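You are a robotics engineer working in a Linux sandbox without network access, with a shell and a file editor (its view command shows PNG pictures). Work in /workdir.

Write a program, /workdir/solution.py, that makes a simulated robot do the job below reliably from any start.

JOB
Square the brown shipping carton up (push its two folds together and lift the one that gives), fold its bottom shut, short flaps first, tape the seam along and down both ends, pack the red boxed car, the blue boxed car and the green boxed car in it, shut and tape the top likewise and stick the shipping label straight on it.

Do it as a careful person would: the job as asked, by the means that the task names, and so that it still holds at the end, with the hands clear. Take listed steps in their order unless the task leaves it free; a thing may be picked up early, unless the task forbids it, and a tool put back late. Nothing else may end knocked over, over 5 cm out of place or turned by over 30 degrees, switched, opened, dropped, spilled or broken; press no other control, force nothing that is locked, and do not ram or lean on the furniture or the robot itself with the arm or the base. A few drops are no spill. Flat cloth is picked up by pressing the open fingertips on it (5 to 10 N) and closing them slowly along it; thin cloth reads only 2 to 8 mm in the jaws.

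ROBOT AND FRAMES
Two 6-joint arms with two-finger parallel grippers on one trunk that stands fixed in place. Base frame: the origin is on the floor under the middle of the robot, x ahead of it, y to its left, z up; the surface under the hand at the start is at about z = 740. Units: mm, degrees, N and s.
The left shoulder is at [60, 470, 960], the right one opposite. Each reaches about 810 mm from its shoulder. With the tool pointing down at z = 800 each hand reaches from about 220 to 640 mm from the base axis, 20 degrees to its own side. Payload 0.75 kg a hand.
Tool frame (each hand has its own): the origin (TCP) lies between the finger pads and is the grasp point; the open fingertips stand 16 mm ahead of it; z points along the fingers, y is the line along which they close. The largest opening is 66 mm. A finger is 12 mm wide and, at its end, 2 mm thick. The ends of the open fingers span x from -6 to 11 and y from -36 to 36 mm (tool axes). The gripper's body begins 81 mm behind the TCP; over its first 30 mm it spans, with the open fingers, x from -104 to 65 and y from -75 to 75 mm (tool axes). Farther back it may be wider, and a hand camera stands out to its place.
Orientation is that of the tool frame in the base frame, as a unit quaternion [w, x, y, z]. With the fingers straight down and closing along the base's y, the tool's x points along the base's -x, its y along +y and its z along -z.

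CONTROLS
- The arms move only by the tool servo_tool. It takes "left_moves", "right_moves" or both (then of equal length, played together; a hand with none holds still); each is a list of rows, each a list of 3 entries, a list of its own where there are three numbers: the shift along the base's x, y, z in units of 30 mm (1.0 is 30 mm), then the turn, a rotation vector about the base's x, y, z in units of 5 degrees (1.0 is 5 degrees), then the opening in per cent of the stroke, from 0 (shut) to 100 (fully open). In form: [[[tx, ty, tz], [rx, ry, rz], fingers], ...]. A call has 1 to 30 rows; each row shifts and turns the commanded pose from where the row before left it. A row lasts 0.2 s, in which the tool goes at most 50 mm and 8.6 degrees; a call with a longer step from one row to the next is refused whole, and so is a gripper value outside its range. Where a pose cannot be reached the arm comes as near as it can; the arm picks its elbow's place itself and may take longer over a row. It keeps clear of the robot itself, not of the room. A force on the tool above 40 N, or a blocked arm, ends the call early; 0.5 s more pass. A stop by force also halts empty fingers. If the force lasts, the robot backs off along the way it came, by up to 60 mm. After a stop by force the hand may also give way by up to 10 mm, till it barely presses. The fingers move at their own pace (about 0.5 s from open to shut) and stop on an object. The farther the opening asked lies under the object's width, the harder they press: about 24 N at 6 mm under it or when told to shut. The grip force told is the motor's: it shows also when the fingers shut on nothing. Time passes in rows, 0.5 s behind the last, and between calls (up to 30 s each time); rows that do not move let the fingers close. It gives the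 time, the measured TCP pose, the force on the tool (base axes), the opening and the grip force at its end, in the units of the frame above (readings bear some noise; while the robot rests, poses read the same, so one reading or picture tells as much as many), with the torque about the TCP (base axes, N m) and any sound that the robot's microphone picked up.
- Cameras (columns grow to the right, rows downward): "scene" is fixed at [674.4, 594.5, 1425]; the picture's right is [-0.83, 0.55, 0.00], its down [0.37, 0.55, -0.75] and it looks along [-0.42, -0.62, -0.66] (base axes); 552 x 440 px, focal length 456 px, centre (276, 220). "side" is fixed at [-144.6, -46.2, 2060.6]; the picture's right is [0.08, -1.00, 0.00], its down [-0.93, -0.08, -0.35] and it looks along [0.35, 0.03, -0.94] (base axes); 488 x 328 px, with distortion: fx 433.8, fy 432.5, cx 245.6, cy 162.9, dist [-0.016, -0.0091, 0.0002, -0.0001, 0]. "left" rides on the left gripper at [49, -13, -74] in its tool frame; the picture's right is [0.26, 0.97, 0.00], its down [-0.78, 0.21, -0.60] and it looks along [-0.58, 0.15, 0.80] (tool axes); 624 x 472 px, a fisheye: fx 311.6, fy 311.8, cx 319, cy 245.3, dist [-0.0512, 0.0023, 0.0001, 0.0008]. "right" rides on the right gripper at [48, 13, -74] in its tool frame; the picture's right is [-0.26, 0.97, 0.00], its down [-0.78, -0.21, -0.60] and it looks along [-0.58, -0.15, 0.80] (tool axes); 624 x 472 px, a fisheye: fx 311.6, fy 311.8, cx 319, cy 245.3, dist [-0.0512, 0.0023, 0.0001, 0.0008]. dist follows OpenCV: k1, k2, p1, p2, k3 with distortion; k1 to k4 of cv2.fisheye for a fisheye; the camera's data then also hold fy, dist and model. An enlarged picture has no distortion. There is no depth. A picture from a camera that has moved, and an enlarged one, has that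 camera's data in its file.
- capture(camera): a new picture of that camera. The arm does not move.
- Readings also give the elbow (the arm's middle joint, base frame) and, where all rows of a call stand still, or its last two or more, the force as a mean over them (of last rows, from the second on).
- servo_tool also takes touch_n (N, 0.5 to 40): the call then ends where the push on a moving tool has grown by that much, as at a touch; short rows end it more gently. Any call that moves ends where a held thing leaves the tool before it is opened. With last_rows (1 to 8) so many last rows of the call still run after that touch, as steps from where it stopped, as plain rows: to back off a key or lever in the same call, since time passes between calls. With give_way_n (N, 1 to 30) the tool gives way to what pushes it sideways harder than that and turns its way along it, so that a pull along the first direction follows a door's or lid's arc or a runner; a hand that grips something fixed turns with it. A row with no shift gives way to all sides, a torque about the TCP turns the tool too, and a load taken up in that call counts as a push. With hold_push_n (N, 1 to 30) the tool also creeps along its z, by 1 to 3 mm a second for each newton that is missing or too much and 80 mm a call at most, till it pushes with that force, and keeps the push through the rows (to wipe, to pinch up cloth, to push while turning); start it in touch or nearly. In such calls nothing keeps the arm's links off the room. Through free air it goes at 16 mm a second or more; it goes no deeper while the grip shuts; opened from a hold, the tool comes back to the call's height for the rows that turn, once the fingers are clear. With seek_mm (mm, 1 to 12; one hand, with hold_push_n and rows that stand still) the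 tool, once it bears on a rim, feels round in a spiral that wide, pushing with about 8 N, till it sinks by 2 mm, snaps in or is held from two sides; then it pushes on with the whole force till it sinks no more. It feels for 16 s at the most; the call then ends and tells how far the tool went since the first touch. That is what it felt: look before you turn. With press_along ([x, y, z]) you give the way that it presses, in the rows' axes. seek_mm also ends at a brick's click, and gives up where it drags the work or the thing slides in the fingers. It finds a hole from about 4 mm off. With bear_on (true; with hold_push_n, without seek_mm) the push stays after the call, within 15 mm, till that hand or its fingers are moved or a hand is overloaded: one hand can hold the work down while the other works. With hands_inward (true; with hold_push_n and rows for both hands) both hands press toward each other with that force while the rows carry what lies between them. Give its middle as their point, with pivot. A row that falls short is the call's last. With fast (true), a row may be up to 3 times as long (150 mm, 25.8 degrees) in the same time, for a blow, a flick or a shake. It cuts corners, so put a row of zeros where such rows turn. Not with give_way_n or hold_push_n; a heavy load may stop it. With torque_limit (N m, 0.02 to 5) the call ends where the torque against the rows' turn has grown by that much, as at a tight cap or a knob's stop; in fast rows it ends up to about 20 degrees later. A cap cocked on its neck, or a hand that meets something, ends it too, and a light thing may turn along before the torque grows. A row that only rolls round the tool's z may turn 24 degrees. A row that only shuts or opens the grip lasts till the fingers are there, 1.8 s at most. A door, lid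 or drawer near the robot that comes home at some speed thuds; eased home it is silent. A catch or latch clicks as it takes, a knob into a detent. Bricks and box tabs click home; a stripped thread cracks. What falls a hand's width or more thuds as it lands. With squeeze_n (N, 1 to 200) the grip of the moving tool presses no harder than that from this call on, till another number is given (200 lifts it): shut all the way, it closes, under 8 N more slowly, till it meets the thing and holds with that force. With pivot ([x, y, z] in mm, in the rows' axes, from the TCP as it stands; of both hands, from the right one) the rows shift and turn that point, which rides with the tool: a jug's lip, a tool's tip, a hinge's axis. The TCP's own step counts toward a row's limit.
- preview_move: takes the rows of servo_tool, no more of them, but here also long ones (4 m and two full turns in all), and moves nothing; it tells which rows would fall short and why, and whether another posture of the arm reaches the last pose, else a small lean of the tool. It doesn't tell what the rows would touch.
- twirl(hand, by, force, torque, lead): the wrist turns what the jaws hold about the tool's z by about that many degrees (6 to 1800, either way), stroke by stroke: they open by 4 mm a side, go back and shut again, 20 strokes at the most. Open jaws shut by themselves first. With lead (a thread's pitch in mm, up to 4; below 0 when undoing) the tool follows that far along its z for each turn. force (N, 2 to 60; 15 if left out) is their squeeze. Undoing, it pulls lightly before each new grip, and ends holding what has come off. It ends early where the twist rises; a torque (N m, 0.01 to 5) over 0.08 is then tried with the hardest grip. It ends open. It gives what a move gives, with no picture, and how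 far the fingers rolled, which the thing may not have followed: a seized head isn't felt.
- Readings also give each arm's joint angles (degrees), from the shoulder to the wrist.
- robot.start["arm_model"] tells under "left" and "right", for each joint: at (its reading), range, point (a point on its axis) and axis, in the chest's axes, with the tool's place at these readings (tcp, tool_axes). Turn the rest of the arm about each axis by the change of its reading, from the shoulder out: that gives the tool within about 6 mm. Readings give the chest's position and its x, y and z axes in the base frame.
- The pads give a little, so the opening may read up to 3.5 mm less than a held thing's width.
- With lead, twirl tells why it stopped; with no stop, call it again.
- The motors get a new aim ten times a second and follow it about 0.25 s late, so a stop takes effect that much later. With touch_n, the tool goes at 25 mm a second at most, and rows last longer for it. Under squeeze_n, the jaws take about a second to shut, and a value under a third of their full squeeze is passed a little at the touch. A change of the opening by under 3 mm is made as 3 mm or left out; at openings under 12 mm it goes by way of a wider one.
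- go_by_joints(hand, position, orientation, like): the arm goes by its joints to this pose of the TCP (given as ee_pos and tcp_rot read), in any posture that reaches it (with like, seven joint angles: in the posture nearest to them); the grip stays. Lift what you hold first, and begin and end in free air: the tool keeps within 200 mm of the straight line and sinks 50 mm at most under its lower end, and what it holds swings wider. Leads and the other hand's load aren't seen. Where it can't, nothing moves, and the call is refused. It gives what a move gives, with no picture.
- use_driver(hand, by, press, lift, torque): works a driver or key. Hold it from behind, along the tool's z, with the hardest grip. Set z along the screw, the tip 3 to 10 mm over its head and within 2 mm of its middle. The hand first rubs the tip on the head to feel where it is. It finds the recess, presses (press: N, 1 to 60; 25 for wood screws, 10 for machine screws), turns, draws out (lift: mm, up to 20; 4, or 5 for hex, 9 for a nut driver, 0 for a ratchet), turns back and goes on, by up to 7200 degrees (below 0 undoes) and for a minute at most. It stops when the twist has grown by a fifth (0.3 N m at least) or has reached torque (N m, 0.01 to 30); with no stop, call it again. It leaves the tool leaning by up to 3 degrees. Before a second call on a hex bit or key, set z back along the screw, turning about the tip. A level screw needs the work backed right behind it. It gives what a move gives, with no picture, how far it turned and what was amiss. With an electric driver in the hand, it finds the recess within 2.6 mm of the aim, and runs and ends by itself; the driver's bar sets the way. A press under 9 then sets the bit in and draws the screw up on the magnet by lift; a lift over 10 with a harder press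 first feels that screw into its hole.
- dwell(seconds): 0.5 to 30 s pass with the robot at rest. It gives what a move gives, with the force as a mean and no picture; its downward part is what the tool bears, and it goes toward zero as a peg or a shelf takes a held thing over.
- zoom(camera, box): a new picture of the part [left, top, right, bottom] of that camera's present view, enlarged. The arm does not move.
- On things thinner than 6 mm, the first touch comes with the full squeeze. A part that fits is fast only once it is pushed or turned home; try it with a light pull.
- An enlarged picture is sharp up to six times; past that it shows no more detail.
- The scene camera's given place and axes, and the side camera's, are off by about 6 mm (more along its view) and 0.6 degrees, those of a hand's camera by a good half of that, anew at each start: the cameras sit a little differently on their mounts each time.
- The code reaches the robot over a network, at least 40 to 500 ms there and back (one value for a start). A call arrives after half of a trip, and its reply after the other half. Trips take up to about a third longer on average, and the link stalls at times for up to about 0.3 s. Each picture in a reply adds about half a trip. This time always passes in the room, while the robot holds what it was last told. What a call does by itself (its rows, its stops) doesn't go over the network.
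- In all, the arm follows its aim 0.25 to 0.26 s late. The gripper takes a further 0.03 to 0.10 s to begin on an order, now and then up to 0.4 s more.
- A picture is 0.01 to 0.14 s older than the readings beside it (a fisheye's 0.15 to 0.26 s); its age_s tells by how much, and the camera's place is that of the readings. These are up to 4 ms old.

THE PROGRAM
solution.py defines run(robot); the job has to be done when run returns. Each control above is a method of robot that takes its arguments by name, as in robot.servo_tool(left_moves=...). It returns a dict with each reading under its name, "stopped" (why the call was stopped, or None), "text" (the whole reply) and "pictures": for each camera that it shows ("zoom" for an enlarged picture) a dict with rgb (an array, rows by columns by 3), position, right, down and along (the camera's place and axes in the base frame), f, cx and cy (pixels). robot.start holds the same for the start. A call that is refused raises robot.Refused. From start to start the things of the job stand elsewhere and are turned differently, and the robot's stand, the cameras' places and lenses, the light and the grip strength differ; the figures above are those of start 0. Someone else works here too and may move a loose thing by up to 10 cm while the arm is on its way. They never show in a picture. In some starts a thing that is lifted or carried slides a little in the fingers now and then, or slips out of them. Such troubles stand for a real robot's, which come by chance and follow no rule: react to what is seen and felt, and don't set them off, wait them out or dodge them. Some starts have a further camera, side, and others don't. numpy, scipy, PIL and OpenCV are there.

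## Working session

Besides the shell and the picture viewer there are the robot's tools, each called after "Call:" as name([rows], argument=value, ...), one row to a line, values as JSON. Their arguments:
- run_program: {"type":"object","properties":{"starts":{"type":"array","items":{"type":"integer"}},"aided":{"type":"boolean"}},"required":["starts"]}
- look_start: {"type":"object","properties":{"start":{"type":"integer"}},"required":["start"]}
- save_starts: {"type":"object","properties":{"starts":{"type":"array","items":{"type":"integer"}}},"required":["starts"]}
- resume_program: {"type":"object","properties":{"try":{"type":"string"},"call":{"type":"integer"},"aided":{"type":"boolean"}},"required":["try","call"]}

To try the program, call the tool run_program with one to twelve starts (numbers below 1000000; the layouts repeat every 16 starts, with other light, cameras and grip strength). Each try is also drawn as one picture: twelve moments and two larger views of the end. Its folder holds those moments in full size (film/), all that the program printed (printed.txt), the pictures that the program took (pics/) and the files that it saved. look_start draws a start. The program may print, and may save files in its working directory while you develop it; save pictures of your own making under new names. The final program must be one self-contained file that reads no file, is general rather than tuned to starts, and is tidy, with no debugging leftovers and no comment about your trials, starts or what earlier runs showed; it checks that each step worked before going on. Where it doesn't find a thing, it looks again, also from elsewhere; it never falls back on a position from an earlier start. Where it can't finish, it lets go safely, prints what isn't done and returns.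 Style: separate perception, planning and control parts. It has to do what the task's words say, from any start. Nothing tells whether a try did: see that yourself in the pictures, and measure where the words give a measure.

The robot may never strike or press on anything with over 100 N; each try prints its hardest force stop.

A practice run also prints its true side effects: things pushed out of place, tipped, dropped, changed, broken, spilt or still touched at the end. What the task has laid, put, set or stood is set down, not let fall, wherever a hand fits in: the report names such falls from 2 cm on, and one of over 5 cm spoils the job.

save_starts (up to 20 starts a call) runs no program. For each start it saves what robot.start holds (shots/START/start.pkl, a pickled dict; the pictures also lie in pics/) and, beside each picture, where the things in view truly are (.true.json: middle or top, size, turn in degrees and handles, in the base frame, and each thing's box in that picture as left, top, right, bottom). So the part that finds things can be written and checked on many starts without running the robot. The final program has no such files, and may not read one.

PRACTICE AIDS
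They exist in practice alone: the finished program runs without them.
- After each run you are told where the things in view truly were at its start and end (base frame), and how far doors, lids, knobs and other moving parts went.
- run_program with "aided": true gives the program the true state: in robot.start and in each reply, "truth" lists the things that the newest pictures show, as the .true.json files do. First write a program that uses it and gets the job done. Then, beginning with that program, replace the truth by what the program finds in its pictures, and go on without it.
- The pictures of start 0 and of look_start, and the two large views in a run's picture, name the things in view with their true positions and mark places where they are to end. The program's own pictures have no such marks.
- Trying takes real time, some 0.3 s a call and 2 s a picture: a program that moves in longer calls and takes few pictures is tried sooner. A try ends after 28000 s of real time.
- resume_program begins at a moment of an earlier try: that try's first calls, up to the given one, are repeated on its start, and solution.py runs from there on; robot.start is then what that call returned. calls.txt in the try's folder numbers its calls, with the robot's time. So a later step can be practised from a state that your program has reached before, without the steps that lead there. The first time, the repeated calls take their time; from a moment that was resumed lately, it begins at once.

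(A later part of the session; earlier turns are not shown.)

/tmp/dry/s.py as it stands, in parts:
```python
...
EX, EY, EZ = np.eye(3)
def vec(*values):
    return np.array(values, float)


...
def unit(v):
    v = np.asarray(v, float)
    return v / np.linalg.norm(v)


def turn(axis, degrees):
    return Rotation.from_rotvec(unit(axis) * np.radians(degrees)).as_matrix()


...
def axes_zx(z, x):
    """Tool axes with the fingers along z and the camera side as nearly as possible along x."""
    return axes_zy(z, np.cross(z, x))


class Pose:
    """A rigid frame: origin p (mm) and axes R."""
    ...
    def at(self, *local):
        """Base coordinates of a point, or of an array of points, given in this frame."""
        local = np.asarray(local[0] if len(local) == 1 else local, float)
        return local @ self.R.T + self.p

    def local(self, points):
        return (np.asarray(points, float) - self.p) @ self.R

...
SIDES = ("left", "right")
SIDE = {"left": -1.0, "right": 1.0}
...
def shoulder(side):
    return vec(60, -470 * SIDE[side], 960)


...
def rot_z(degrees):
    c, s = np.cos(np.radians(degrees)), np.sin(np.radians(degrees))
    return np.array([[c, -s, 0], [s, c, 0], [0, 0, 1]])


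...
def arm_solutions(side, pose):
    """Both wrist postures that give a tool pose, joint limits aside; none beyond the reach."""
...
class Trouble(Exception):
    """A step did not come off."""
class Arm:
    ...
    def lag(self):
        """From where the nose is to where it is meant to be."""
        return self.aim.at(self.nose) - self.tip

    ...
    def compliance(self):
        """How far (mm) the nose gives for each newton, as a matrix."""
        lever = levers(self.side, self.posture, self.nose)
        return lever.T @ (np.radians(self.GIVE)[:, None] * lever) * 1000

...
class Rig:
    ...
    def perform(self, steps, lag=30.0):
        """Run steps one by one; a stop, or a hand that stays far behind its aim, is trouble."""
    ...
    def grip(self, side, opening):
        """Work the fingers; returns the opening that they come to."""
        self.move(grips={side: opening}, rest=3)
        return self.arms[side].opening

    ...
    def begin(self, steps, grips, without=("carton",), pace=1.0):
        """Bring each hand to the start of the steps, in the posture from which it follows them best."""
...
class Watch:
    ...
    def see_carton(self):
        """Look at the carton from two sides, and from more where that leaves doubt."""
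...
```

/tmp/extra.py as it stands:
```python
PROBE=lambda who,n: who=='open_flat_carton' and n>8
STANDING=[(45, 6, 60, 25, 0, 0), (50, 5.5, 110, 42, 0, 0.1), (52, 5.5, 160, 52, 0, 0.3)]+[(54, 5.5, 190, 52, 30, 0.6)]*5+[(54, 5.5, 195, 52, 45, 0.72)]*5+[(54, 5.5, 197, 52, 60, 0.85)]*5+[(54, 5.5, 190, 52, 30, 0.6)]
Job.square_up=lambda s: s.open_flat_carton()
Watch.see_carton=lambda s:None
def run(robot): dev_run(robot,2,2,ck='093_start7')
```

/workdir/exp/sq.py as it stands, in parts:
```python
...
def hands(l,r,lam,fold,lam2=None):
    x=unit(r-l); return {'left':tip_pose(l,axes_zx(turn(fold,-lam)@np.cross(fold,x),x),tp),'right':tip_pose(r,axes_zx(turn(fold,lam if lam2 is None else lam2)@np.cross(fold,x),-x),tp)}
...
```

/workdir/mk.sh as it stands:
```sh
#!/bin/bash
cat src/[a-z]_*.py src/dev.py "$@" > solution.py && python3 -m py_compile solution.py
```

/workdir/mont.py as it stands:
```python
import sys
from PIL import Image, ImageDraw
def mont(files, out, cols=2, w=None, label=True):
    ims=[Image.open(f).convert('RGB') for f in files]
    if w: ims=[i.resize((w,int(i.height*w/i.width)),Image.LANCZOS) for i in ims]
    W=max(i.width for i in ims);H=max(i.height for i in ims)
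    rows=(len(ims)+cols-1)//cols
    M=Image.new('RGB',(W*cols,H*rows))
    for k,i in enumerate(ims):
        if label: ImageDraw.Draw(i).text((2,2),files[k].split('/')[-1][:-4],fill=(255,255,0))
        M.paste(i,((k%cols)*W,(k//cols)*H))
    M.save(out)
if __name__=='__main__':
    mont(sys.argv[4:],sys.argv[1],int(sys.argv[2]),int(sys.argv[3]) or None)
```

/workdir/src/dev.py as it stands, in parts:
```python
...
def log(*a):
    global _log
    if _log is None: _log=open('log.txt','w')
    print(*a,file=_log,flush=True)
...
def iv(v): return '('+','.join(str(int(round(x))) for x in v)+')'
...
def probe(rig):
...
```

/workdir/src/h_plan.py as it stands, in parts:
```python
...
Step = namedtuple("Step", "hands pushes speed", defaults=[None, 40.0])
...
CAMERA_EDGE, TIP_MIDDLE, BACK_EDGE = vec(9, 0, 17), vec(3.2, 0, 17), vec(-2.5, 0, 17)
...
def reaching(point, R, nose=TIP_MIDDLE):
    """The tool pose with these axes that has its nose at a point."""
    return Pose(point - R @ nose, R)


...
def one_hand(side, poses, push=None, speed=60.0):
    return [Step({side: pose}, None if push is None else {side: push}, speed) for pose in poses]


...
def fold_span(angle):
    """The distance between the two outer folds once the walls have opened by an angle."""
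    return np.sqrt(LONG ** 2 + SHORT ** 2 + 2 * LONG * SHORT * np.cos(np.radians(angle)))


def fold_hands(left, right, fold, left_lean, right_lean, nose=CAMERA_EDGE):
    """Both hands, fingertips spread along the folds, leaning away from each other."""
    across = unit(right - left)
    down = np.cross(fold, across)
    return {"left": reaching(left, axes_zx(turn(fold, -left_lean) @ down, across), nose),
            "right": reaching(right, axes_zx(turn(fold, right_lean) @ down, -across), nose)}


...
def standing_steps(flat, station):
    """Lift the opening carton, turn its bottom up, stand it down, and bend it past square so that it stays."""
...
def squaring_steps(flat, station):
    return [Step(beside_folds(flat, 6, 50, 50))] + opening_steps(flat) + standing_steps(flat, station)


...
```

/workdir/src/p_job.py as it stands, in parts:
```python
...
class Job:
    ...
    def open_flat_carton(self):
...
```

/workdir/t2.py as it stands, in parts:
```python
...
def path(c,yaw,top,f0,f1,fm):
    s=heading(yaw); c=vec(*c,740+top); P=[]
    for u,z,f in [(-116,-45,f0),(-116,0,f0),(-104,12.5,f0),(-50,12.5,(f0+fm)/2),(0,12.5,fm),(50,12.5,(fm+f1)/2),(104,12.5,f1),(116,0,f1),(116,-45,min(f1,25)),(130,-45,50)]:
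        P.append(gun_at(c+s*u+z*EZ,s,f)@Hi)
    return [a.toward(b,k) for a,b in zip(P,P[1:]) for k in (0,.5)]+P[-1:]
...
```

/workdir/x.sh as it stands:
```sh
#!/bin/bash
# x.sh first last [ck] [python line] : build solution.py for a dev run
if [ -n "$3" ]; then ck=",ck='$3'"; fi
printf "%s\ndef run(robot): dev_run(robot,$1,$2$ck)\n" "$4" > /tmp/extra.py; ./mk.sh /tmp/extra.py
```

```bash
cd /workdir && cat > /tmp/e1.py <<'E'
ON_FOLD=-5.
STANDING=[(45, 6, 60, 25, 0, 0), (50, 5.5, 110, 42, 0, 0.1), (52, 5.5, 185, 52, 0, 0.5)]
def trial(job):
    rig=job.rig; flat=job.watch.flat
    job.open_flat_carton()
    mid=(rig.left.aim.at(CAMERA_EDGE)+rig.right.aim.at(CAMERA_EDGE))/2; across=unit(rig.right.aim.at(CAMERA_EDGE)-rig.left.aim.at(CAMERA_EDGE))
    def st(tip,ll,lr,angle=54,force=5.5,speed=55):
        half,fold=across*fold_span(angle)/2, turn(across,-tip)@np.cross(EZ,across)
        return Step(fold_hands(mid-half,mid+half,fold,ll,lr),{"left":force*across+0.5*EZ,"right":0.5*EZ-force*across},speed)
    for ll,lr,op in ((52,52,12),(52,35,12),(52,70,12),(52,52,0),(52,52,26),(52,52,42)):
        rig.perform([st(0,ll,lr)]); rig.grip('right',op); out=[probe(rig)]
        for tip in (35,0,-25,0):
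            rig.perform([st(tip,ll,lr)]); out.append(probe(rig))
        log('VAR',ll,lr,op,' '.join(out))
    raise Trouble('end')
Job.square_up=trial
E
./x.sh 2 2 093_start7 "$(cat /tmp/e1.py)"
```

```text
(no output)
```

Call:
resume_program(try="093_start7", call=69, aided=true)

```text
start 7: the program ran to its end; ended at 270 s after 89 calls; force stops 0; side effects: ship carton is still touched; ship carton right is still touched; ship carton back is still touched; ship carton left is still touched; picture: runs/096_start7/film.png
truly, at the start (base frame, mm): brown shipping carton middle [497.0, 52.0, 742.0], turned -98.0 degrees; red boxed car middle [245.0, 134.0, 761.0], turned -101.0 degrees; brown shipping carton inside top [451.0, 59.0, 816.0], turned -98.0 degrees; blue boxed car middle [378.0, 247.0, 761.0], turned -83.0 degrees; green boxed car middle [567.0, 296.0, 761.0], turned 70.0 degrees; shipping label middle [592.0, -358.0, 815.0], turned -96.0 degrees; brown shipping carton back bottom flap middle [387.0, -78.0, 751.0], turned to 0.0 degrees (shut 90.0, open 0.0); brown shipping carton left bottom flap middle [416.0, 92.0, 748.0], turned to 0.0 degrees (shut 90.0, open 0.0); brown shipping carton back wall middle [476.0, -91.0, 751.0], turned to 178.0 degrees (shut 90.0, open 0.0); brown shipping carton front bottom flap middle [408.0, 65.0, 742.0], turned to 0.0 degrees (shut 90.0, open 0.0); brown shipping carton left wall middle [501.0, 80.0, 748.0], turned to 2.0 degrees (shut 90.0, open 0.0); brown shipping carton back top flap middle [566.0, -104.0, 751.0], turned to 0.0 degrees (shut 90.0, open 0.0); brown shipping carton left top flap middle [587.0, 67.0, 748.0], turned to 0.0 degrees (shut 90.0, open 0.0); brown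 shipping carton front top flap middle [587.0, 39.0, 742.0], turned to 0.0 degrees (shut 90.0, open 0.0); red tape gun middle [315.0, -392.0, 769.0], turned -68.0 degrees; carton leaflet middle [736.0, -24.0, 873.0], turned -88.0 degrees
truly, at the end (base frame, mm): brown shipping carton middle [421.0, 58.0, 880.0], turned -86.0 degrees; red boxed car middle [245.0, 134.0, 761.0], turned -101.0 degrees; brown shipping carton inside top [377.0, 21.0, 947.0], turned -86.0 degrees; blue boxed car middle [378.0, 247.0, 761.0], turned -83.0 degrees; green boxed car middle [567.0, 296.0, 761.0], turned 70.0 degrees; shipping label middle [592.0, -358.0, 815.0], turned -96.0 degrees; brown shipping carton left wall middle [419.0, 90.0, 972.0], turned to 64.1 degrees (shut 90.0, open 0.0); brown shipping carton right wall middle [433.0, -91.0, 881.0], turned to 64.1 degrees (shut 90.0, open 0.0); brown shipping carton back wall middle [431.0, -58.0, 973.0], turned to 115.9 degrees (shut 90.0, open 0.0); brown shipping carton left top flap middle [505.0, 97.0, 972.0], turned to 0.0 degrees (shut 90.0, open 0.0); brown shipping carton left bottom flap middle [333.0, 83.0, 973.0], turned to 0.0 degrees (shut 90.0, open 0.0); brown shipping carton right top flap middle [519.0, -84.0, 880.0], turned to -0.0 degrees (shut 90.0, open 0.0); brown shipping carton right bottom flap middle [347.0, -98.0, 881.0], turned to -0.0 degrees (shut 90.0, open 0.0); brown shipping carton back top flap middle [521.0, -51.0, 972.0], turned to 0.0 degrees (shut 90.0, open 0.0); brown shipping carton back bottom flap middle [341.0, -65.0, 973.0], turned to 0.0 degrees (shut 90.0, open 0.0); brown shipping carton front top flap middle [511.0, 65.0, 880.0], turned to -0.0 degrees (shut 90.0, open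 0.0)
truly, parts that move: brown shipping carton back bottom flap turns from 90 (shut) to 0 (open) degrees: 0 at the start, 0 to 0 on the way, 0 at the end; brown shipping carton left bottom flap turns from 90 (shut) to 0 (open) degrees: 0 at the start, 0 to 0 on the way, 0 at the end; brown shipping carton back wall turns from 90 (shut) to 0 (open) degrees: 178 at the start, 115.6 to 178 on the way, 115.9 at the end; brown shipping carton front bottom flap turns from 90 (shut) to 0 (open) degrees: 0 at the start, 0 to 0 on the way, 0 at the end; brown shipping carton left wall turns from 90 (shut) to 0 (open) degrees: 2 at the start, 2 to 64.4 on the way, 64.1 at the end; brown shipping carton back top flap turns from 90 (shut) to 0 (open) degrees: 0 at the start, 0 to 0 on the way, 0 at the end; brown shipping carton left top flap turns from 90 (shut) to 0 (open) degrees: 0 at the start, 0 to 0 on the way, 0 at the end; brown shipping carton front top flap turns from 90 (shut) to 0 (open) degrees: 0 at the start, 0 to 0.5 on the way, -0 at the end
```

```bash
cd /workdir && r=$(ls runs | tail -1); grep -E "VAR|TROUBLE|GAVE" runs/$r/log.txt | cut -c1-260 | head -40
```

```text
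VAR 52 52 12 [t190 a62 y-1,2 tip1 tw0] [t193 a64 y-2,-4 tip35 tw1] [t196 a63 y-1,1 tip0 tw0] [t198 a63 y-1,9 tip-25 tw0] [t201 a63 y-1,4 tip0 tw0]
VAR 52 35 12 [t204 a63 y-1,3 tip0 tw0] [t207 a64 y-1,-7 tip34 tw1] [t210 a63 y-1,3 tip0 tw0] [t212 a64 y-0,6 tip-25 tw0] [t214 a64 y-1,5 tip-0 tw0]
VAR 52 70 12 [t219 a64 y-1,2 tip0 tw0] [t222 a64 y-2,-4 tip34 tw1] [t224 a63 y-1,1 tip0 tw0] [t227 a63 y-0,7 tip-25 tw0] [t229 a64 y-1,2 tip0 tw0]
VAR 52 52 0 [t233 a63 y-1,3 tip0 tw0] [t236 a64 y-1,-8 tip34 tw2] [t239 a64 y-0,4 tip1 tw0] [t241 a64 y-0,12 tip-24 tw1] [t243 a64 y-1,5 tip0 tw0]
VAR 52 52 26 [t246 a64 y-0,3 tip0 tw0] [t249 a64 y-1,-7 tip35 tw1] [t252 a63 y-1,-0 tip0 tw0] [t254 a63 y-0,6 tip-25 tw0] [t257 a64 y-1,4 tip0 tw0]
VAR 52 52 42 [t260 a64 y-1,2 tip0 tw0] [t262 a64 y-1,-7 tip35 tw1] [t265 a63 y-1,-0 tip0 tw0] [t267 a63 y-0,5 tip-25 tw0] [t270 a64 y-0,1 tip0 tw0]
  TROUBLE 158 end @ _run_module_as_main:203 _run_code:88 <module>:74 run:2807 trial:2805
GAVE UP Trouble('end')
```

```bash
cd /workdir && cat > /tmp/e1.py <<'E'
PROBE=lambda who,n: who=='open_flat_carton' and n>8
FILM=PROBE; CAMS=['left','right']
ON_FOLD=-5.
THREE_POINTS={'left':18,'right':18}
STANDING = [(45, 6, 60, 25, 0, 0), (50, 5.5, 110, 42, 0, 0.1), (52, 5.5, 160, 52, 0, 0.3), (54, 5.5, 180, 52, 30, 0.6),
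            (56, 5.2, 182, 52, 60, 0.85), (58, 5, 160, 52, 90, 1), (62, 4.8, 133, 52, 90, 1), (90, 3.7, 133, 52, 90, 1),
            (110, 3.4, 133, 55, 90, 1), (124, 3.2, 133, 58, 90, 1), (135, 3.2, 133, 58, 90, 1), (115, 2, 133, 55, 90, 1),
            (102, 1, 132, 52, 90, 1), (92, 0, 131, 52, 90, 1), (50, 0, 135, 52, 90, 1)]
Job.square_up=lambda s: (s.open_flat_carton(),s.watch.see_carton())
E
./x.sh 2 2 093_start7 "$(cat /tmp/e1.py)"
```

```text
(no output)
```

Call:
resume_program(try="093_start7", call=69, aided=true)

```text
start 7: the program ran to its end; ended at 150 s after 0 calls; force stops 0; side effects: none; picture: runs/097_start7/film.png
truly, at the start (base frame, mm): brown shipping carton middle [497.0, 52.0, 742.0], turned -98.0 degrees; red boxed car middle [245.0, 134.0, 761.0], turned -101.0 degrees; brown shipping carton inside top [451.0, 59.0, 816.0], turned -98.0 degrees; blue boxed car middle [378.0, 247.0, 761.0], turned -83.0 degrees; green boxed car middle [567.0, 296.0, 761.0], turned 70.0 degrees; shipping label middle [592.0, -358.0, 815.0], turned -96.0 degrees; brown shipping carton back bottom flap middle [387.0, -78.0, 751.0], turned to 0.0 degrees (shut 90.0, open 0.0); brown shipping carton left bottom flap middle [416.0, 92.0, 748.0], turned to 0.0 degrees (shut 90.0, open 0.0); brown shipping carton back wall middle [476.0, -91.0, 751.0], turned to 178.0 degrees (shut 90.0, open 0.0); brown shipping carton front bottom flap middle [408.0, 65.0, 742.0], turned to 0.0 degrees (shut 90.0, open 0.0); brown shipping carton left wall middle [501.0, 80.0, 748.0], turned to 2.0 degrees (shut 90.0, open 0.0); brown shipping carton back top flap middle [566.0, -104.0, 751.0], turned to 0.0 degrees (shut 90.0, open 0.0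); brown shipping carton left top flap middle [587.0, 67.0, 748.0], turned to 0.0 degrees (shut 90.0, open 0.0); brown shipping carton front top flap middle [587.0, 39.0, 742.0], turned to 0.0 degrees (shut 90.0, open 0.0); red tape gun middle [315.0, -392.0, 769.0], turned -68.0 degrees; carton leaflet middle [736.0, -24.0, 873.0], turned -88.0 degrees
truly, at the end (base frame, mm): brown shipping carton middle [497.0, 52.0, 742.0], turned -98.0 degrees; red boxed car middle [245.0, 134.0, 761.0], turned -101.0 degrees; brown shipping carton inside top [451.0, 59.0, 816.0], turned -98.0 degrees; blue boxed car middle [378.0, 247.0, 761.0], turned -83.0 degrees; green boxed car middle [567.0, 296.0, 761.0], turned 70.0 degrees; shipping label middle [592.0, -358.0, 815.0], turned -96.0 degrees; red tape gun middle [315.0, -392.0, 769.0], turned -68.0 degrees; label feeder middle [618.0, -361.0, 777.0], turned -96.0 degrees; brown shipping carton left wall middle [501.0, 80.0, 748.0], turned to 2.0 degrees (shut 90.0, open 0.0); brown shipping carton left top flap middle [587.0, 67.0, 748.0], turned to 0.0 degrees (shut 90.0, open 0.0); brown shipping carton right wall middle [472.0, -119.0, 744.0], turned to 2.0 degrees (shut 90.0, open 0.0); brown shipping carton left bottom flap middle [416.0, 92.0, 748.0], turned to 0.0 degrees (shut 90.0, open 0.0); brown shipping carton right bottom flap middle [387.0, -106.0, 744.0], turned to -0.0 degrees (shut 90.0, open 0.0); cavity insert middle [385.0, -650.0, 753.0], turned 86.0 degrees; guide pillar middle [305.0, -645.0, 775.0], turned -90.0 degrees; cavity insert middle [460.0, -650.0, 753.0], turned -87.0 degrees
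truly, parts that move: brown shipping carton back bottom flap turns from 90 (shut) to 0 (open) degrees: 0 at the start, 0 to 0 on the way, 0 at the end; brown shipping carton left bottom flap turns from 90 (shut) to 0 (open) degrees: 0 at the start, 0 to 0 on the way, 0 at the end; brown shipping carton back wall turns from 90 (shut) to 0 (open) degrees: 178 at the start, 178 to 178 on the way, 178 at the end; brown shipping carton front bottom flap turns from 90 (shut) to 0 (open) degrees: 0 at the start, 0 to 0 on the way, 0 at the end; brown shipping carton left wall turns from 90 (shut) to 0 (open) degrees: 2 at the start, 2 to 2 on the way, 2 at the end; brown shipping carton back top flap turns from 90 (shut) to 0 (open) degrees: 0 at the start, 0 to 0 on the way, 0 at the end; brown shipping carton left top flap turns from 90 (shut) to 0 (open) degrees: 0 at the start, 0 to 0 on the way, 0 at the end; brown shipping carton front top flap turns from 90 (shut) to 0 (open) degrees: 0 at the start, 0 to 0 on the way, 0 at the end
```

```bash
cd /workdir && r=$(ls runs | tail -1); tail -5 runs/$r/log.txt | cut -c1-1100; python3 mont.py m.png 6 270 runs/$r/f0{2,3,4,5,6,7}left.png runs/$r/f0{2,3,4,5,6,7}right.png
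```

```text
  chose best_standing None -inf
  rated best_standing (380,10,920)-108 56 9 -inf
  rated best_standing (405,10,920)-108 59 9 -inf
  TROUBLE 69 there is no room for it @ _run_code:88 <module>:74 run:2800 <lambda>:2799 open_flat_carton:2208
GAVE UP Trouble('there is no room for it')Traceback (most recent call last):
  File "/workdir/mont.py", line 14, in <module>
    mont(sys.argv[4:],sys.argv[1],int(sys.argv[2]),int(sys.argv[3]) or None)
    ~~~~^^^^^^^^^^^^^^^^^^^^^^^^^^^^^^^^^^^^^^^^^^^^^^^^^^^^^^^^^^^^^^^^^^^^
  File "/workdir/mont.py", line 4, in mont
    ims=[Image.open(f).convert('RGB') for f in files]
         ~~~~~~~~~~^^^
    fp = builtins.open(filename, "rb")
FileNotFoundError: [Errno 2] No such file or directory: 'runs/097_start7/f02left.png'
```

View /workdir/m.png

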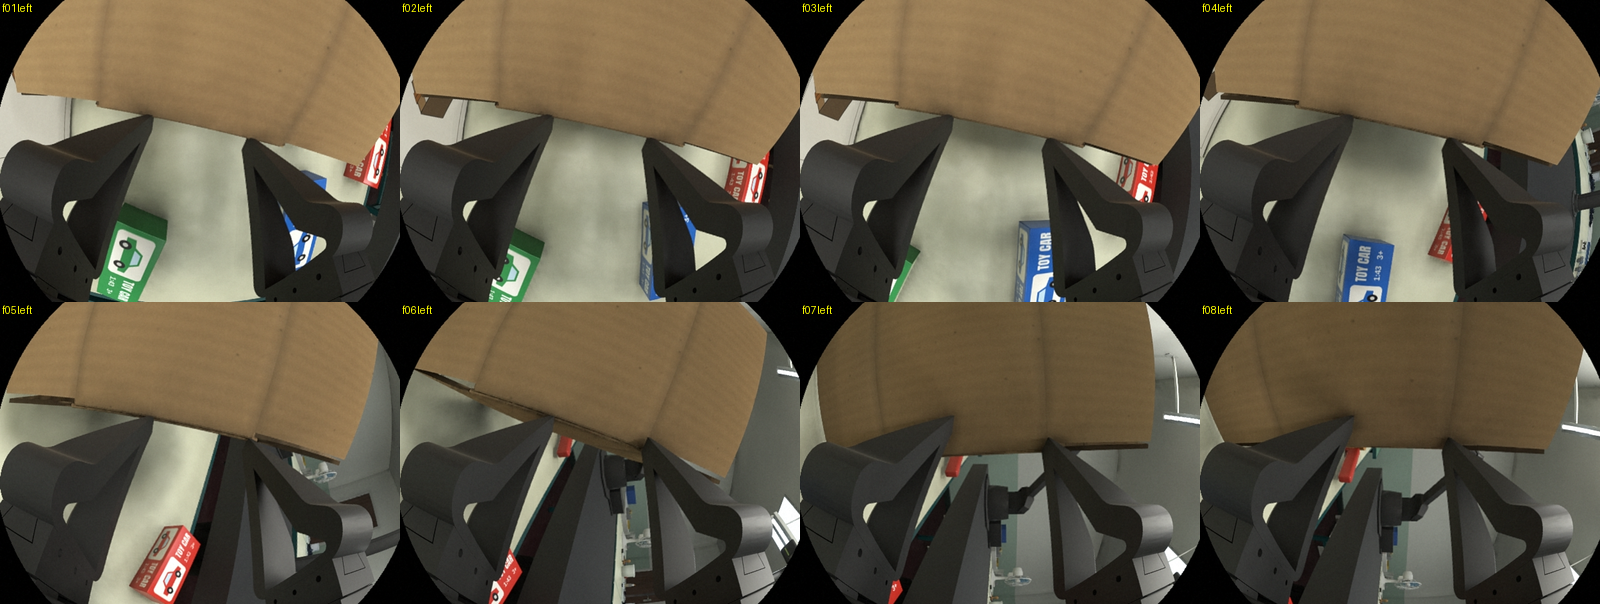

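```bash
cd /workdir && cat t6.py t12.py | head -70
```

```text
from tl import *
LAY=pickle.load(open('layouts.pkl','rb'))
def setup(s):
    L={k:Pose(v[:3],rot_z(v[3])) for k,v in LAY[s].items()}; B=dict(FIXTURES)
    for n in L:
        if n!='flat': B.update({f'{n} {k}':b for k,b in (leaflet_boxes if n=='leaflet' else THINGS[n].boxes)(L[n]).items()})
    return L,B
def why(side,poses,B,hand,without=()):
    room=Room(side,ArmErrors(side),hand,{k:b for k,b in B.items() if not k.startswith(tuple(without))}); q,sc=room.best_posture(poses,rest_joints(side))
    if q is None: return -99,'x'
    P=[a.toward(b,x) for a,b in zip(poses,poses[1:]+poses[-1:]) for x in (0,.25,.5,.75)]; w=[(30,'')]
    for q in room.follow(P,q) or []: g=room.gaps(q)[:-1]; w.append(min((g.min(),room.names[g.argmin()].split()[0][:3]),(2*joint_margin(q),'j'),(q[2]-20,'e'),(2*abs(q[4])-10,'w')))
    return min(w)[0],min(w)[1]+'-'*int(q[4]<0)
f=lambda r:'%3.0f%-4s'%r if r[0]>-99 else '  x    '
if __name__=='__main__':
  for s in range(16):
    L,B=setup(s); flat=L['flat']; o=f'{s:2d} L'
    for lean in (20,10,0,-10):
        o+=f(why('left',[beside_folds(flat,8,h,h,lean)['left'] for h in (50,3)],B,hand_balls('left',50),('table',)))
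    o+=' R'
    for lean in (20,14,8,0):
        o+=f(why('right',[beside_folds(flat,8,50,50,lean)['right'],beside_folds(flat,8,4,4,lean)['right']]+track(opening_steps(flat,4,6,lean),'right'),B,hand_balls('right',50),('table',)))
    print(o)
from t6 import *
import tl,sys
G=standing_steps.__globals__
def table(lean,a=50,h=0):
    return [(45,6,60,25,0,0),(a,5.5,110,45,0,.1),(a,5.5,160+(lean>60)*25,lean,0,.3),(a,5.5,185,lean,30,.6),(a,5.5,190,lean,60,.85),(a,5.5,165+h,lean,90,1),(a,5.5,136+h,lean,90,1),(70,4.3,136+h,max(lean,70),90,1),(90,3.6,136+h,90,90,1),(135,3,136+h,90,90,1),(60,0,140+h,90,90,1)]
FL={0:(433,84,-86),2:(393,171,-75),3:(361,20,-75),5:(440,-14,-115),8:(386,52,-95),9:(391,80,-75)}
for s in range(16):
    L,B=setup(s); flat=L['flat']
    if s in FL: flat=Pose((*FL[s][:2],740),rot_z(FL[s][2]))
    o=f'{s:2d}'
    for lean,h in ((55,0),(55,15),(70,15),(90,0),(90,15)):
        G['STANDING']=table(lean,h=h); best=(-99,'',None)
        for x in (355,385,415):
          for y in (-30,10,50):
            for yaw in (-102,-126):
                st=standing_steps(flat,Pose((x,y,920),rot_z(yaw)))[2:]
                r=why('right',track(st,'right'),B,hand_balls('right',14),('table','gun'))
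                if r[0]<=best[0]: continue
                r=min(r,why('left',track(st,'left'),B,hand_balls('left',50),('table',)))
                if r[0]>best[0]: best=(*r,(x,y,yaw))
        o+=' | '+f(best[:2])+str(best[2]).replace(' ','')
    print(o,flush=True)
```

```bash
cd /workdir && cat > /tmp/k1.py <<'E'
import sys; sys.path.insert(0,'/workdir')
from t6 import *
G=standing_steps.__globals__
G['ON_FOLD']=-5.
G['STANDING']=[(45, 6, 60, 25, 0, 0), (50, 5.5, 110, 42, 0, 0.1), (52, 5.5, 160, 52, 0, 0.3), (54, 5.5, 180, 52, 30, 0.6),
            (56, 5.2, 182, 52, 60, 0.85), (58, 5, 160, 52, 90, 1), (62, 4.8, 133, 52, 90, 1), (90, 3.7, 133, 52, 90, 1),
            (135, 3.2, 133, 58, 90, 1),  (50, 0, 135, 52, 90, 1)]
flat=Pose((500,58,740),rot_z(-99))
st=squaring_steps(flat,Pose((380,10,920),rot_z(-108)))
for s in [st[0]]+st[6:]:
    print(' | '.join(str([iv(q) for q in arm_solutions(side,s.hands[side])[:1]]) for side in SIDES))
E
python3 /tmp/k1.py
```

```text
['(29,45,71,13,61,104)'] | ['(30,32,95,13,46,121)']
['(27,50,74,24,53,94)'] | ['(38,38,75,-2,69,138)']
['(25,43,75,29,58,91)'] | ['(29,32,98,32,39,105)']
['(20,36,87,50,58,75)'] | ['(23,27,104,59,43,76)']
['(19,25,102,65,56,67)'] | ['(20,24,104,67,53,67)']
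['(19,22,106,66,68,94)'] | ['(18,36,81,57,83,98)']
['(18,25,113,76,78,109)'] | ['(20,52,59,62,108,125)']
['(18,36,118,88,91,116)'] | ['(21,69,43,75,122,154)']
['(18,41,116,88,91,113)'] | ['(21,73,40,75,122,152)']
['(21,42,113,91,89,115)'] | ['(24,74,39,76,120,154)']
['(28,43,110,102,84,117)'] | ['(28,69,48,80,109,151)']
['(17,40,118,87,91,112)'] | ['(20,72,41,74,122,152)']
```

```bash
cd /workdir && cat > /tmp/e1.py <<'E'
PROBE=lambda who,n: who=='open_flat_carton' and n>8
FILM=PROBE; CAMS=['left','right']
THREE_POINTS={'left':15,'right':15}
Job.square_up=lambda s: (s.open_flat_carton(),s.watch.see_carton())
E
./x.sh 2 2 093_start7 "$(cat /tmp/e1.py)"
```

```text
(no output)
```

Call:
resume_program(try="093_start7", call=69, aided=true)

```text
start 7: the program ran to its end; ended at 206 s after 48 calls; force stops 0; side effects: ship carton is still touched; ship carton left is still touched; ship carton back is still touched; picture: runs/098_start7/film.png
truly, at the start (base frame, mm): brown shipping carton middle [497.0, 52.0, 742.0], turned -98.0 degrees; red boxed car middle [245.0, 134.0, 761.0], turned -101.0 degrees; brown shipping carton inside top [451.0, 59.0, 816.0], turned -98.0 degrees; blue boxed car middle [378.0, 247.0, 761.0], turned -83.0 degrees; green boxed car middle [567.0, 296.0, 761.0], turned 70.0 degrees; shipping label middle [592.0, -358.0, 815.0], turned -96.0 degrees; brown shipping carton back bottom flap middle [387.0, -78.0, 751.0], turned to 0.0 degrees (shut 90.0, open 0.0); brown shipping carton left bottom flap middle [416.0, 92.0, 748.0], turned to 0.0 degrees (shut 90.0, open 0.0); brown shipping carton back wall middle [476.0, -91.0, 751.0], turned to 178.0 degrees (shut 90.0, open 0.0); brown shipping carton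 front bottom flap middle [408.0, 65.0, 742.0], turned to 0.0 degrees (shut 90.0, open 0.0); brown shipping carton left wall middle [501.0, 80.0, 748.0], turned to 2.0 degrees (shut 90.0, open 0.0); brown shipping carton back top flap middle [566.0, -104.0, 751.0], turned to 0.0 degrees (shut 90.0, open 0.0); brown shipping carton left top flap middle [587.0, 67.0, 748.0], turned to 0.0 degrees (shut 90.0, open 0.0); brown shipping carton front top flap middle [587.0, 39.0, 742.0], turned to 0.0 degrees (shut 90.0, open 0.0); red tape gun middle [315.0, -392.0, 769.0], turned -68.0 degrees; carton leaflet middle [736.0, -24.0, 873.0], turned -88.0 degrees
truly, at the end (base frame, mm): brown shipping carton middle [293.0, 48.0, 878.0], turned -99.0 degrees; red boxed car middle [245.0, 134.0, 761.0], turned -101.0 degrees; brown shipping carton inside top [362.0, 29.0, 929.0], turned -99.0 degrees; blue boxed car middle [378.0, 247.0, 761.0], turned -83.0 degrees; green boxed car middle [567.0, 296.0, 761.0], turned 70.0 degrees; shipping label middle [592.0, -358.0, 815.0], turned -96.0 degrees; brown shipping carton left wall middle [374.0, 110.0, 893.0], turned to 69.0 degrees (shut 90.0, open 0.0); brown shipping carton right bottom flap middle [333.0, -100.0, 949.0], turned to -0.0 degrees (shut 90.0, open 0.0); brown shipping carton right wall middle [340.0, -89.0, 864.0], turned to 69.0 degrees (shut 90.0, open 0.0); brown shipping carton back bottom flap middle [415.0, -38.0, 967.0], turned to -0.9 degrees (shut 90.0, open 0.0); brown shipping carton left bottom flap middle [368.0, 99.0, 978.0], turned to 0.0 degrees (shut 90.0, open 0.0); brown shipping carton left top flap middle [381.0, 121.0, 807.0], turned to 0.0 degrees (shut 90.0, open 0.0); brown shipping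 carton back wall middle [421.0, -27.0, 878.0], turned to 111.0 degrees (shut 90.0, open 0.0); brown shipping carton front bottom flap middle [286.0, 36.0, 968.0], turned to 0.0 degrees (shut 90.0, open 0.0); brown shipping carton front top flap middle [301.0, 59.0, 789.0], turned to 1.9 degrees (shut 90.0, open 0.0); brown shipping carton right top flap middle [346.0, -78.0, 779.0], turned to -0.0 degrees (shut 90.0, open 0.0)
truly, parts that move: brown shipping carton back bottom flap turns from 90 (shut) to 0 (open) degrees: 0 at the start, -7.1 to 0 on the way, -0.9 at the end; brown shipping carton left bottom flap turns from 90 (shut) to 0 (open) degrees: 0 at the start, 0 to 0 on the way, 0 at the end; brown shipping carton back wall turns from 90 (shut) to 0 (open) degrees: 178 at the start, 111 to 178 on the way, 111 at the end; brown shipping carton front bottom flap turns from 90 (shut) to 0 (open) degrees: 0 at the start, 0 to 0 on the way, 0 at the end; brown shipping carton left wall turns from 90 (shut) to 0 (open) degrees: 2 at the start, 2 to 69 on the way, 69 at the end; brown shipping carton back top flap turns from 90 (shut) to 0 (open) degrees: 0 at the start, 0 to 0 on the way, 0 at the end; brown shipping carton left top flap turns from 90 (shut) to 0 (open) degrees: 0 at the start, 0 to 0 on the way, 0 at the end; brown shipping carton front top flap turns from 90 (shut) to 0 (open) degrees: 0 at the start, 0 to 1.9 on the way, 1.9 at the end
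```

```bash
cd /workdir && r=$(ls runs | tail -1); tail -5 runs/$r/log.txt | cut -c1-1100; python3 mont.py m.png 6 270 runs/$r/f0{2,3,4,5,6,7}left.png runs/$r/f0{2,3,4,5,6,7}right.png
```

```text
   do open_flat_carton 2219 #80 (-2,0,-1)/(0,-1,2)
   do open_flat_carton 2221 #89 (-3,-6,0)/(-1,1,-1) (-3,-1,-1)/(-3,-1,-2) (-1,2,-1)/(-3,3,0) (1,3,-1)/(-4,5,-1) (1,3,-1)/(-5,5,-2) (-1,1,-3)/(-4,3,-3)
  TROUBLE 102 a hand strayed from its way @ run:2795 <lambda>:2794 open_flat_carton:2223 perf:2717 perform:1599
   do open_flat_carton 2223 #103 (-3,-2,0)/(-5,4,-1)[t185 a40 y-23,-17 tip-0 tw1] (4,8,0)/(2,-5,-1)[t188 a59 y-23,-20 tip1 tw1] (3,7,-1)/(6,-6,-2)[t192 a61 y-23,-23 tip1 tw1] (1,5,-1)/(4,-6,-1)[t195 a63 y-23,-56 tip42 tw14] (0,4,-1)/(2,-5,-2)[t199 a63 y-23,-66 tip70 tw14] (-2,2,-3)/(1,-5,-14)[t202 a64 y-20,-66 tip80 tw10] (-3,2,-5)/(-3,-6,-34)[t205 a69 y-6,-63 tip82 tw9]
GAVE UP Trouble('a hand strayed from its way')Traceback (most recent call last):
  File "/workdir/mont.py", line 14, in <module>
    mont(sys.argv[4:],sys.argv[1],int(sys.argv[2]),int(sys.argv[3]) or None)
    ~~~~^^^^^^^^^^^^^^^^^^^^^^^^^^^^^^^^^^^^^^^^^^^^^^^^^^^^^^^^^^^^^^^^^^^^
  File "/workdir/mont.py", line 4, in mont
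    ims=[Image.open(f).convert('RGB') for f in files]
         ~~~~~~~~~~^^^
    fp = builtins.open(filename, "rb")
FileNotFoundError: [Errno 2] No such file or directory: 'runs/098_start7/f07left.png'
```

View /workdir/m.png

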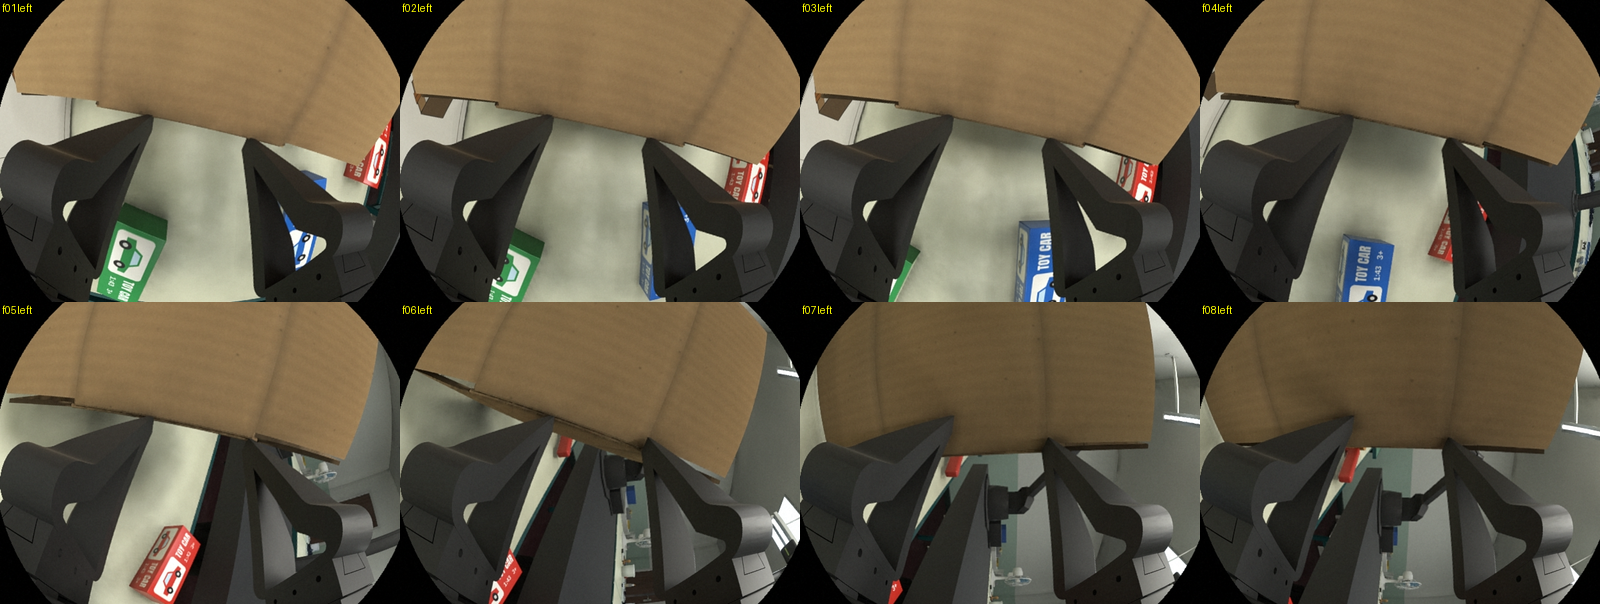

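```bash
cd /workdir && r=098_start7; rm m.png; python3 mont.py m.png 4 400 runs/$r/f0{1,2,3,4}left.png runs/$r/f0{1,2,3,4}right.png
```

```text
(no output)
```

View /workdir/m.png

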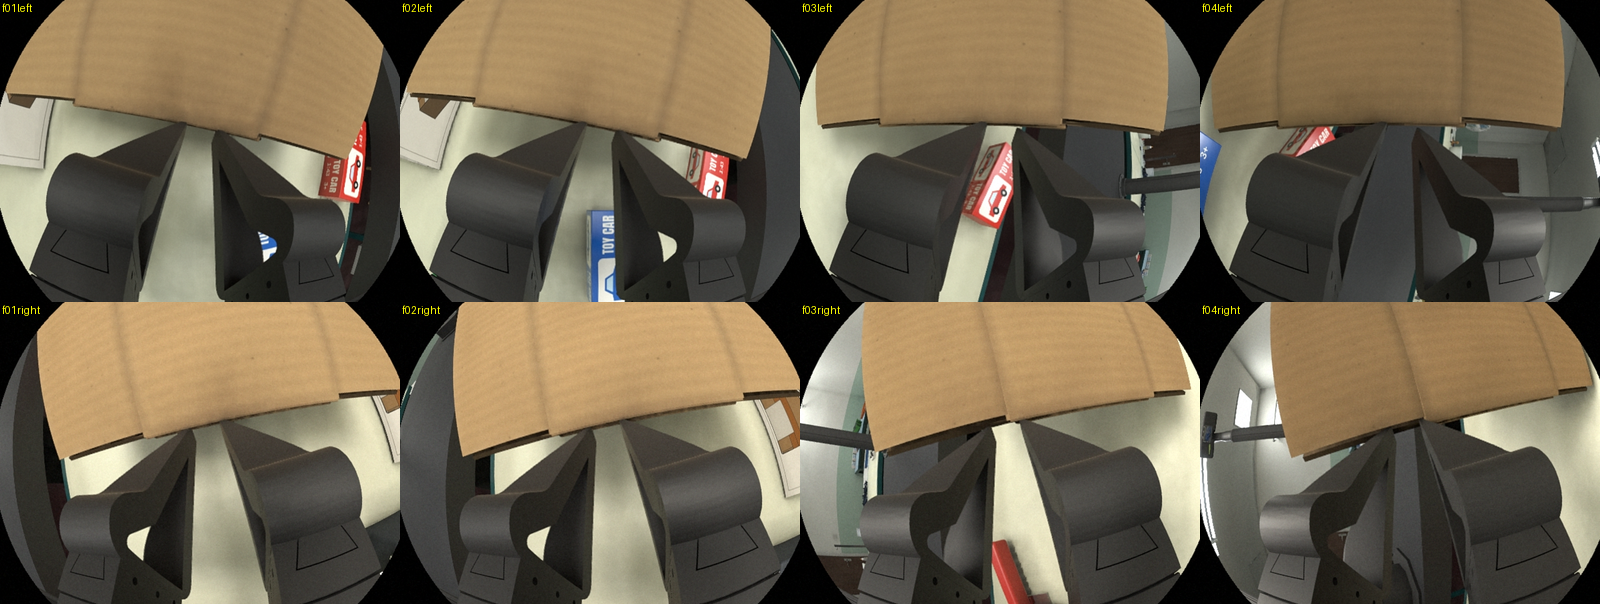

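```bash
cd /workdir && cat > /tmp/e1.py <<'E'
def trial(job):
    rig=job.rig; flat=job.watch.flat
    def hand(side,p,lean):
        across=flat.x*-SIDE[side]
        nose=BACK_EDGE if lean<0 else CAMERA_EDGE if lean>0 else TIP_MIDDLE
        return reaching(p,axes_zx(turn(flat.y,SIDE[side]*abs(lean))@-EZ,across*(-1 if lean<=0 else 1)),nose)
    for pin,pp,side,spots in (('left',flat.at(-60,-60,8),'right',[flat.at(170,-30,13)]),('right',flat.at(210,-60,13),'left',[flat.at(-40,-30,9),flat.at(85,-40,13)])):
        rig.begin(one_hand(pin,[hand(pin,pp+40*EZ,-25),hand(pin,pp,-25)]),{pin:14},('carton','table'))
        rig.perform(one_hand(pin,[hand(pin,pp,-25)],-16*EZ))
        for p in spots:
          for lean,op in ((-20,14),(-40,14),(-4,14),(20,14),(-20,50)):
            if p is spots[-1] and len(spots)>1 and lean!=-20: continue
            try: rig.begin(one_hand(side,[hand(side,p+30*EZ,lean),hand(side,p,lean)]),{side:op},('carton','table'))
            except Trouble: continue
            tang=np.cross(EZ,unit((p-shoulder(side))*vec(1,1,0))); out=[]
            for h,push in ((12,0),(0,-5)):
                rig.perform(one_hand(side,[hand(side,p+h*EZ,lean)],push*EZ))
                L=[]
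                for d in (28,-28,28,0):
                    rig.perform(one_hand(side,[hand(side,p+h*EZ+d*tang,lean)],push*EZ,30),lag=50); L.append(rig.arms[side].lag())
                c=tang@rig.arms[side].compliance()@tang
                out.append('N%d lagz %.1f tang %.1f %.1f %.1f -> %.1f N'%(-push,L[1][2],*[l@tang for l in L[:3]],(L[2]-L[1])@tang/2/c))
            log('FR',side,iv(flat.local(p)),lean,op,' | '.join(out))
            rig.perform(one_hand(side,[hand(side,p+30*EZ,lean)],0*EZ))
        rig.perform(one_hand(pin,[hand(pin,pp+40*EZ,-25)],0*EZ))
    raise Trouble('end')
Job.square_up=trial
E
./x.sh 2 2 093_start7 "$(cat /tmp/e1.py)"
```

```text
(no output)
```

Call:
resume_program(try="093_start7", call=69)

```text
start 7: the program ran to its end; ended at 516 s after 177 calls; force stops 0; side effects: none; picture: runs/099_start7/film.png
truly, at the start (base frame, mm): brown shipping carton middle [497.0, 52.0, 742.0], turned -98.0 degrees; red boxed car middle [245.0, 134.0, 761.0], turned -101.0 degrees; brown shipping carton inside top [451.0, 59.0, 816.0], turned -98.0 degrees; blue boxed car middle [378.0, 247.0, 761.0], turned -83.0 degrees; green boxed car middle [567.0, 296.0, 761.0], turned 70.0 degrees; shipping label middle [592.0, -358.0, 815.0], turned -96.0 degrees; brown shipping carton back bottom flap middle [387.0, -78.0, 751.0], turned to 0.0 degrees (shut 90.0, open 0.0); brown shipping carton left bottom flap middle [416.0, 92.0, 748.0], turned to 0.0 degrees (shut 90.0, open 0.0); brown shipping carton back wall middle [476.0, -91.0, 751.0], turned to 178.0 degrees (shut 90.0, open 0.0); brown shipping carton front bottom flap middle [408.0, 65.0, 742.0], turned to 0.0 degrees (shut 90.0, open 0.0); brown shipping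 carton left wall middle [501.0, 80.0, 748.0], turned to 2.0 degrees (shut 90.0, open 0.0); brown shipping carton back top flap middle [566.0, -104.0, 751.0], turned to 0.0 degrees (shut 90.0, open 0.0); brown shipping carton left top flap middle [587.0, 67.0, 748.0], turned to 0.0 degrees (shut 90.0, open 0.0); brown shipping carton front top flap middle [587.0, 39.0, 742.0], turned to 0.0 degrees (shut 90.0, open 0.0); red tape gun middle [315.0, -392.0, 769.0], turned -68.0 degrees; carton leaflet middle [736.0, -24.0, 873.0], turned -88.0 degrees
truly, at the end (base frame, mm): brown shipping carton middle [519.0, 48.0, 742.0], turned -99.0 degrees; red boxed car middle [245.0, 134.0, 761.0], turned -101.0 degrees; brown shipping carton inside top [472.0, 56.0, 816.0], turned -99.0 degrees; blue boxed car middle [378.0, 247.0, 761.0], turned -83.0 degrees; green boxed car middle [567.0, 296.0, 761.0], turned 70.0 degrees; shipping label middle [592.0, -358.0, 815.0], turned -96.0 degrees; brown shipping carton right bottom flap middle [406.0, -108.0, 744.0], turned to -0.0 degrees (shut 90.0, open 0.0); brown shipping carton back bottom flap middle [406.0, -80.0, 750.0], turned to 0.4 degrees (shut 90.0, open 0.0); brown shipping carton front bottom flap middle [430.0, 63.0, 742.0], turned to 0.0 degrees (shut 90.0, open 0.0); brown shipping carton back wall middle [495.0, -95.0, 751.0], turned to 178.0 degrees (shut 90.0, open 0.0); brown shipping carton right wall middle [491.0, -122.0, 744.0], turned to 2.0 degrees (shut 90.0, open 0.0); brown shipping carton left bottom flap middle [438.0, 89.0, 748.0], turned to 0.3 degrees (shut 90.0, open 0.0); brown shipping carton left wall middle [523.0, 75.0, 748.0], turned to 2.0 degrees (shut 90.0, open 0.0); brown shipping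 carton back top flap middle [584.0, -110.0, 751.0], turned to 0.0 degrees (shut 90.0, open 0.0); brown shipping carton front top flap middle [607.0, 33.0, 742.0], turned to 1.1 degrees (shut 90.0, open 0.0); brown shipping carton right top flap middle [576.0, -136.0, 744.0], turned to 0.0 degrees (shut 90.0, open 0.0)
truly, parts that move: brown shipping carton back bottom flap turns from 90 (shut) to 0 (open) degrees: 0 at the start, 0 to 0.4 on the way, 0.4 at the end; brown shipping carton left bottom flap turns from 90 (shut) to 0 (open) degrees: 0 at the start, 0 to 0.4 on the way, 0.3 at the end; brown shipping carton back wall turns from 90 (shut) to 0 (open) degrees: 178 at the start, 178 to 178 on the way, 178 at the end; brown shipping carton front bottom flap turns from 90 (shut) to 0 (open) degrees: 0 at the start, 0 to 0.1 on the way, 0 at the end; brown shipping carton left wall turns from 90 (shut) to 0 (open) degrees: 2 at the start, 2 to 2 on the way, 2 at the end; brown shipping carton back top flap turns from 90 (shut) to 0 (open) degrees: 0 at the start, 0 to 0 on the way, 0 at the end; brown shipping carton left top flap turns from 90 (shut) to 0 (open) degrees: 0 at the start, -0.8 to 0 on the way, -0.7 at the end; brown shipping carton front top flap turns from 90 (shut) to 0 (open) degrees: 0 at the start, 0 to 1.2 on the way, 1.1 at the end
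```

```bash
cd /workdir && r=$(ls runs | tail -1); grep -E "FR|TROUBLE|GAVE" runs/$r/log.txt | cut -c1-260 | head -40; head -5 runs/$r/printed.txt
```

```text
FR right (170,-30,13) -20 14 N0 lagz -1.2 tang 0.9 -1.2 0.2 -> 0.2 N | N5 lagz -5.0 tang 20.7 -23.9 21.5 -> 6.4 N
FR right (170,-30,13) -40 14 N0 lagz -0.9 tang 0.1 0.4 1.1 -> 0.1 N | N5 lagz -9.0 tang 26.0 -32.2 26.2 -> 8.2 N
FR right (170,-30,13) -4 14 N0 lagz 1.5 tang -0.4 0.2 0.4 -> 0.0 N | N5 lagz -1.7 tang 27.1 -17.1 -2.6 -> 1.9 N
FR right (170,-30,13) 20 14 N0 lagz -1.1 tang -0.4 0.5 0.3 -> -0.0 N | N5 lagz -4.9 tang 23.3 -25.6 24.1 -> 7.0 N
FR right (170,-30,13) -20 50 N0 lagz -0.9 tang -0.2 -0.5 -0.1 -> 0.0 N | N5 lagz -5.1 tang 20.9 -26.4 23.6 -> 7.0 N
FR left (-40,-30,9) -20 14 N0 lagz 2.4 tang 0.3 0.7 -0.5 -> -0.1 N | N5 lagz -8.4 tang 24.9 -31.5 24.7 -> 6.7 N
FR left (-40,-30,9) -40 14 N0 lagz -0.8 tang 11.4 -8.2 3.5 -> 1.5 N | N5 lagz -11.8 tang 22.9 -33.1 22.6 -> 7.0 N
FR left (-40,-30,9) -4 14 N0 lagz 1.5 tang 0.3 -0.0 0.1 -> 0.0 N | N5 lagz -5.1 tang 26.2 -29.3 28.5 -> 6.6 N
FR left (-40,-30,9) 20 14 N0 lagz 1.9 tang -1.7 -1.5 -1.0 -> 0.1 N | N5 lagz -8.3 tang 25.2 -30.8 25.3 -> 6.8 N
FR left (-40,-30,9) -20 50 N0 lagz -0.3 tang -1.3 -0.4 0.1 -> 0.1 N | N5 lagz -8.7 tang 25.7 -31.9 22.7 -> 6.6 N
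FR left (85,-40,13) -20 14 N0 lagz -0.6 tang -2.3 -1.4 -1.7 -> -0.0 N | N5 lagz -3.3 tang 28.3 -26.1 27.8 -> 5.1 N
FR left (85,-40,13) -20 50 N0 lagz 3.4 tang -1.2 -0.8 -0.9 -> -0.0 N | N5 lagz -3.2 tang 24.8 -26.2 29.9 -> 5.3 N
  TROUBLE 246 end @ _run_module_as_main:203 _run_code:88 <module>:74 run:2818 trial:2816
GAVE UP Trouble('end')
```

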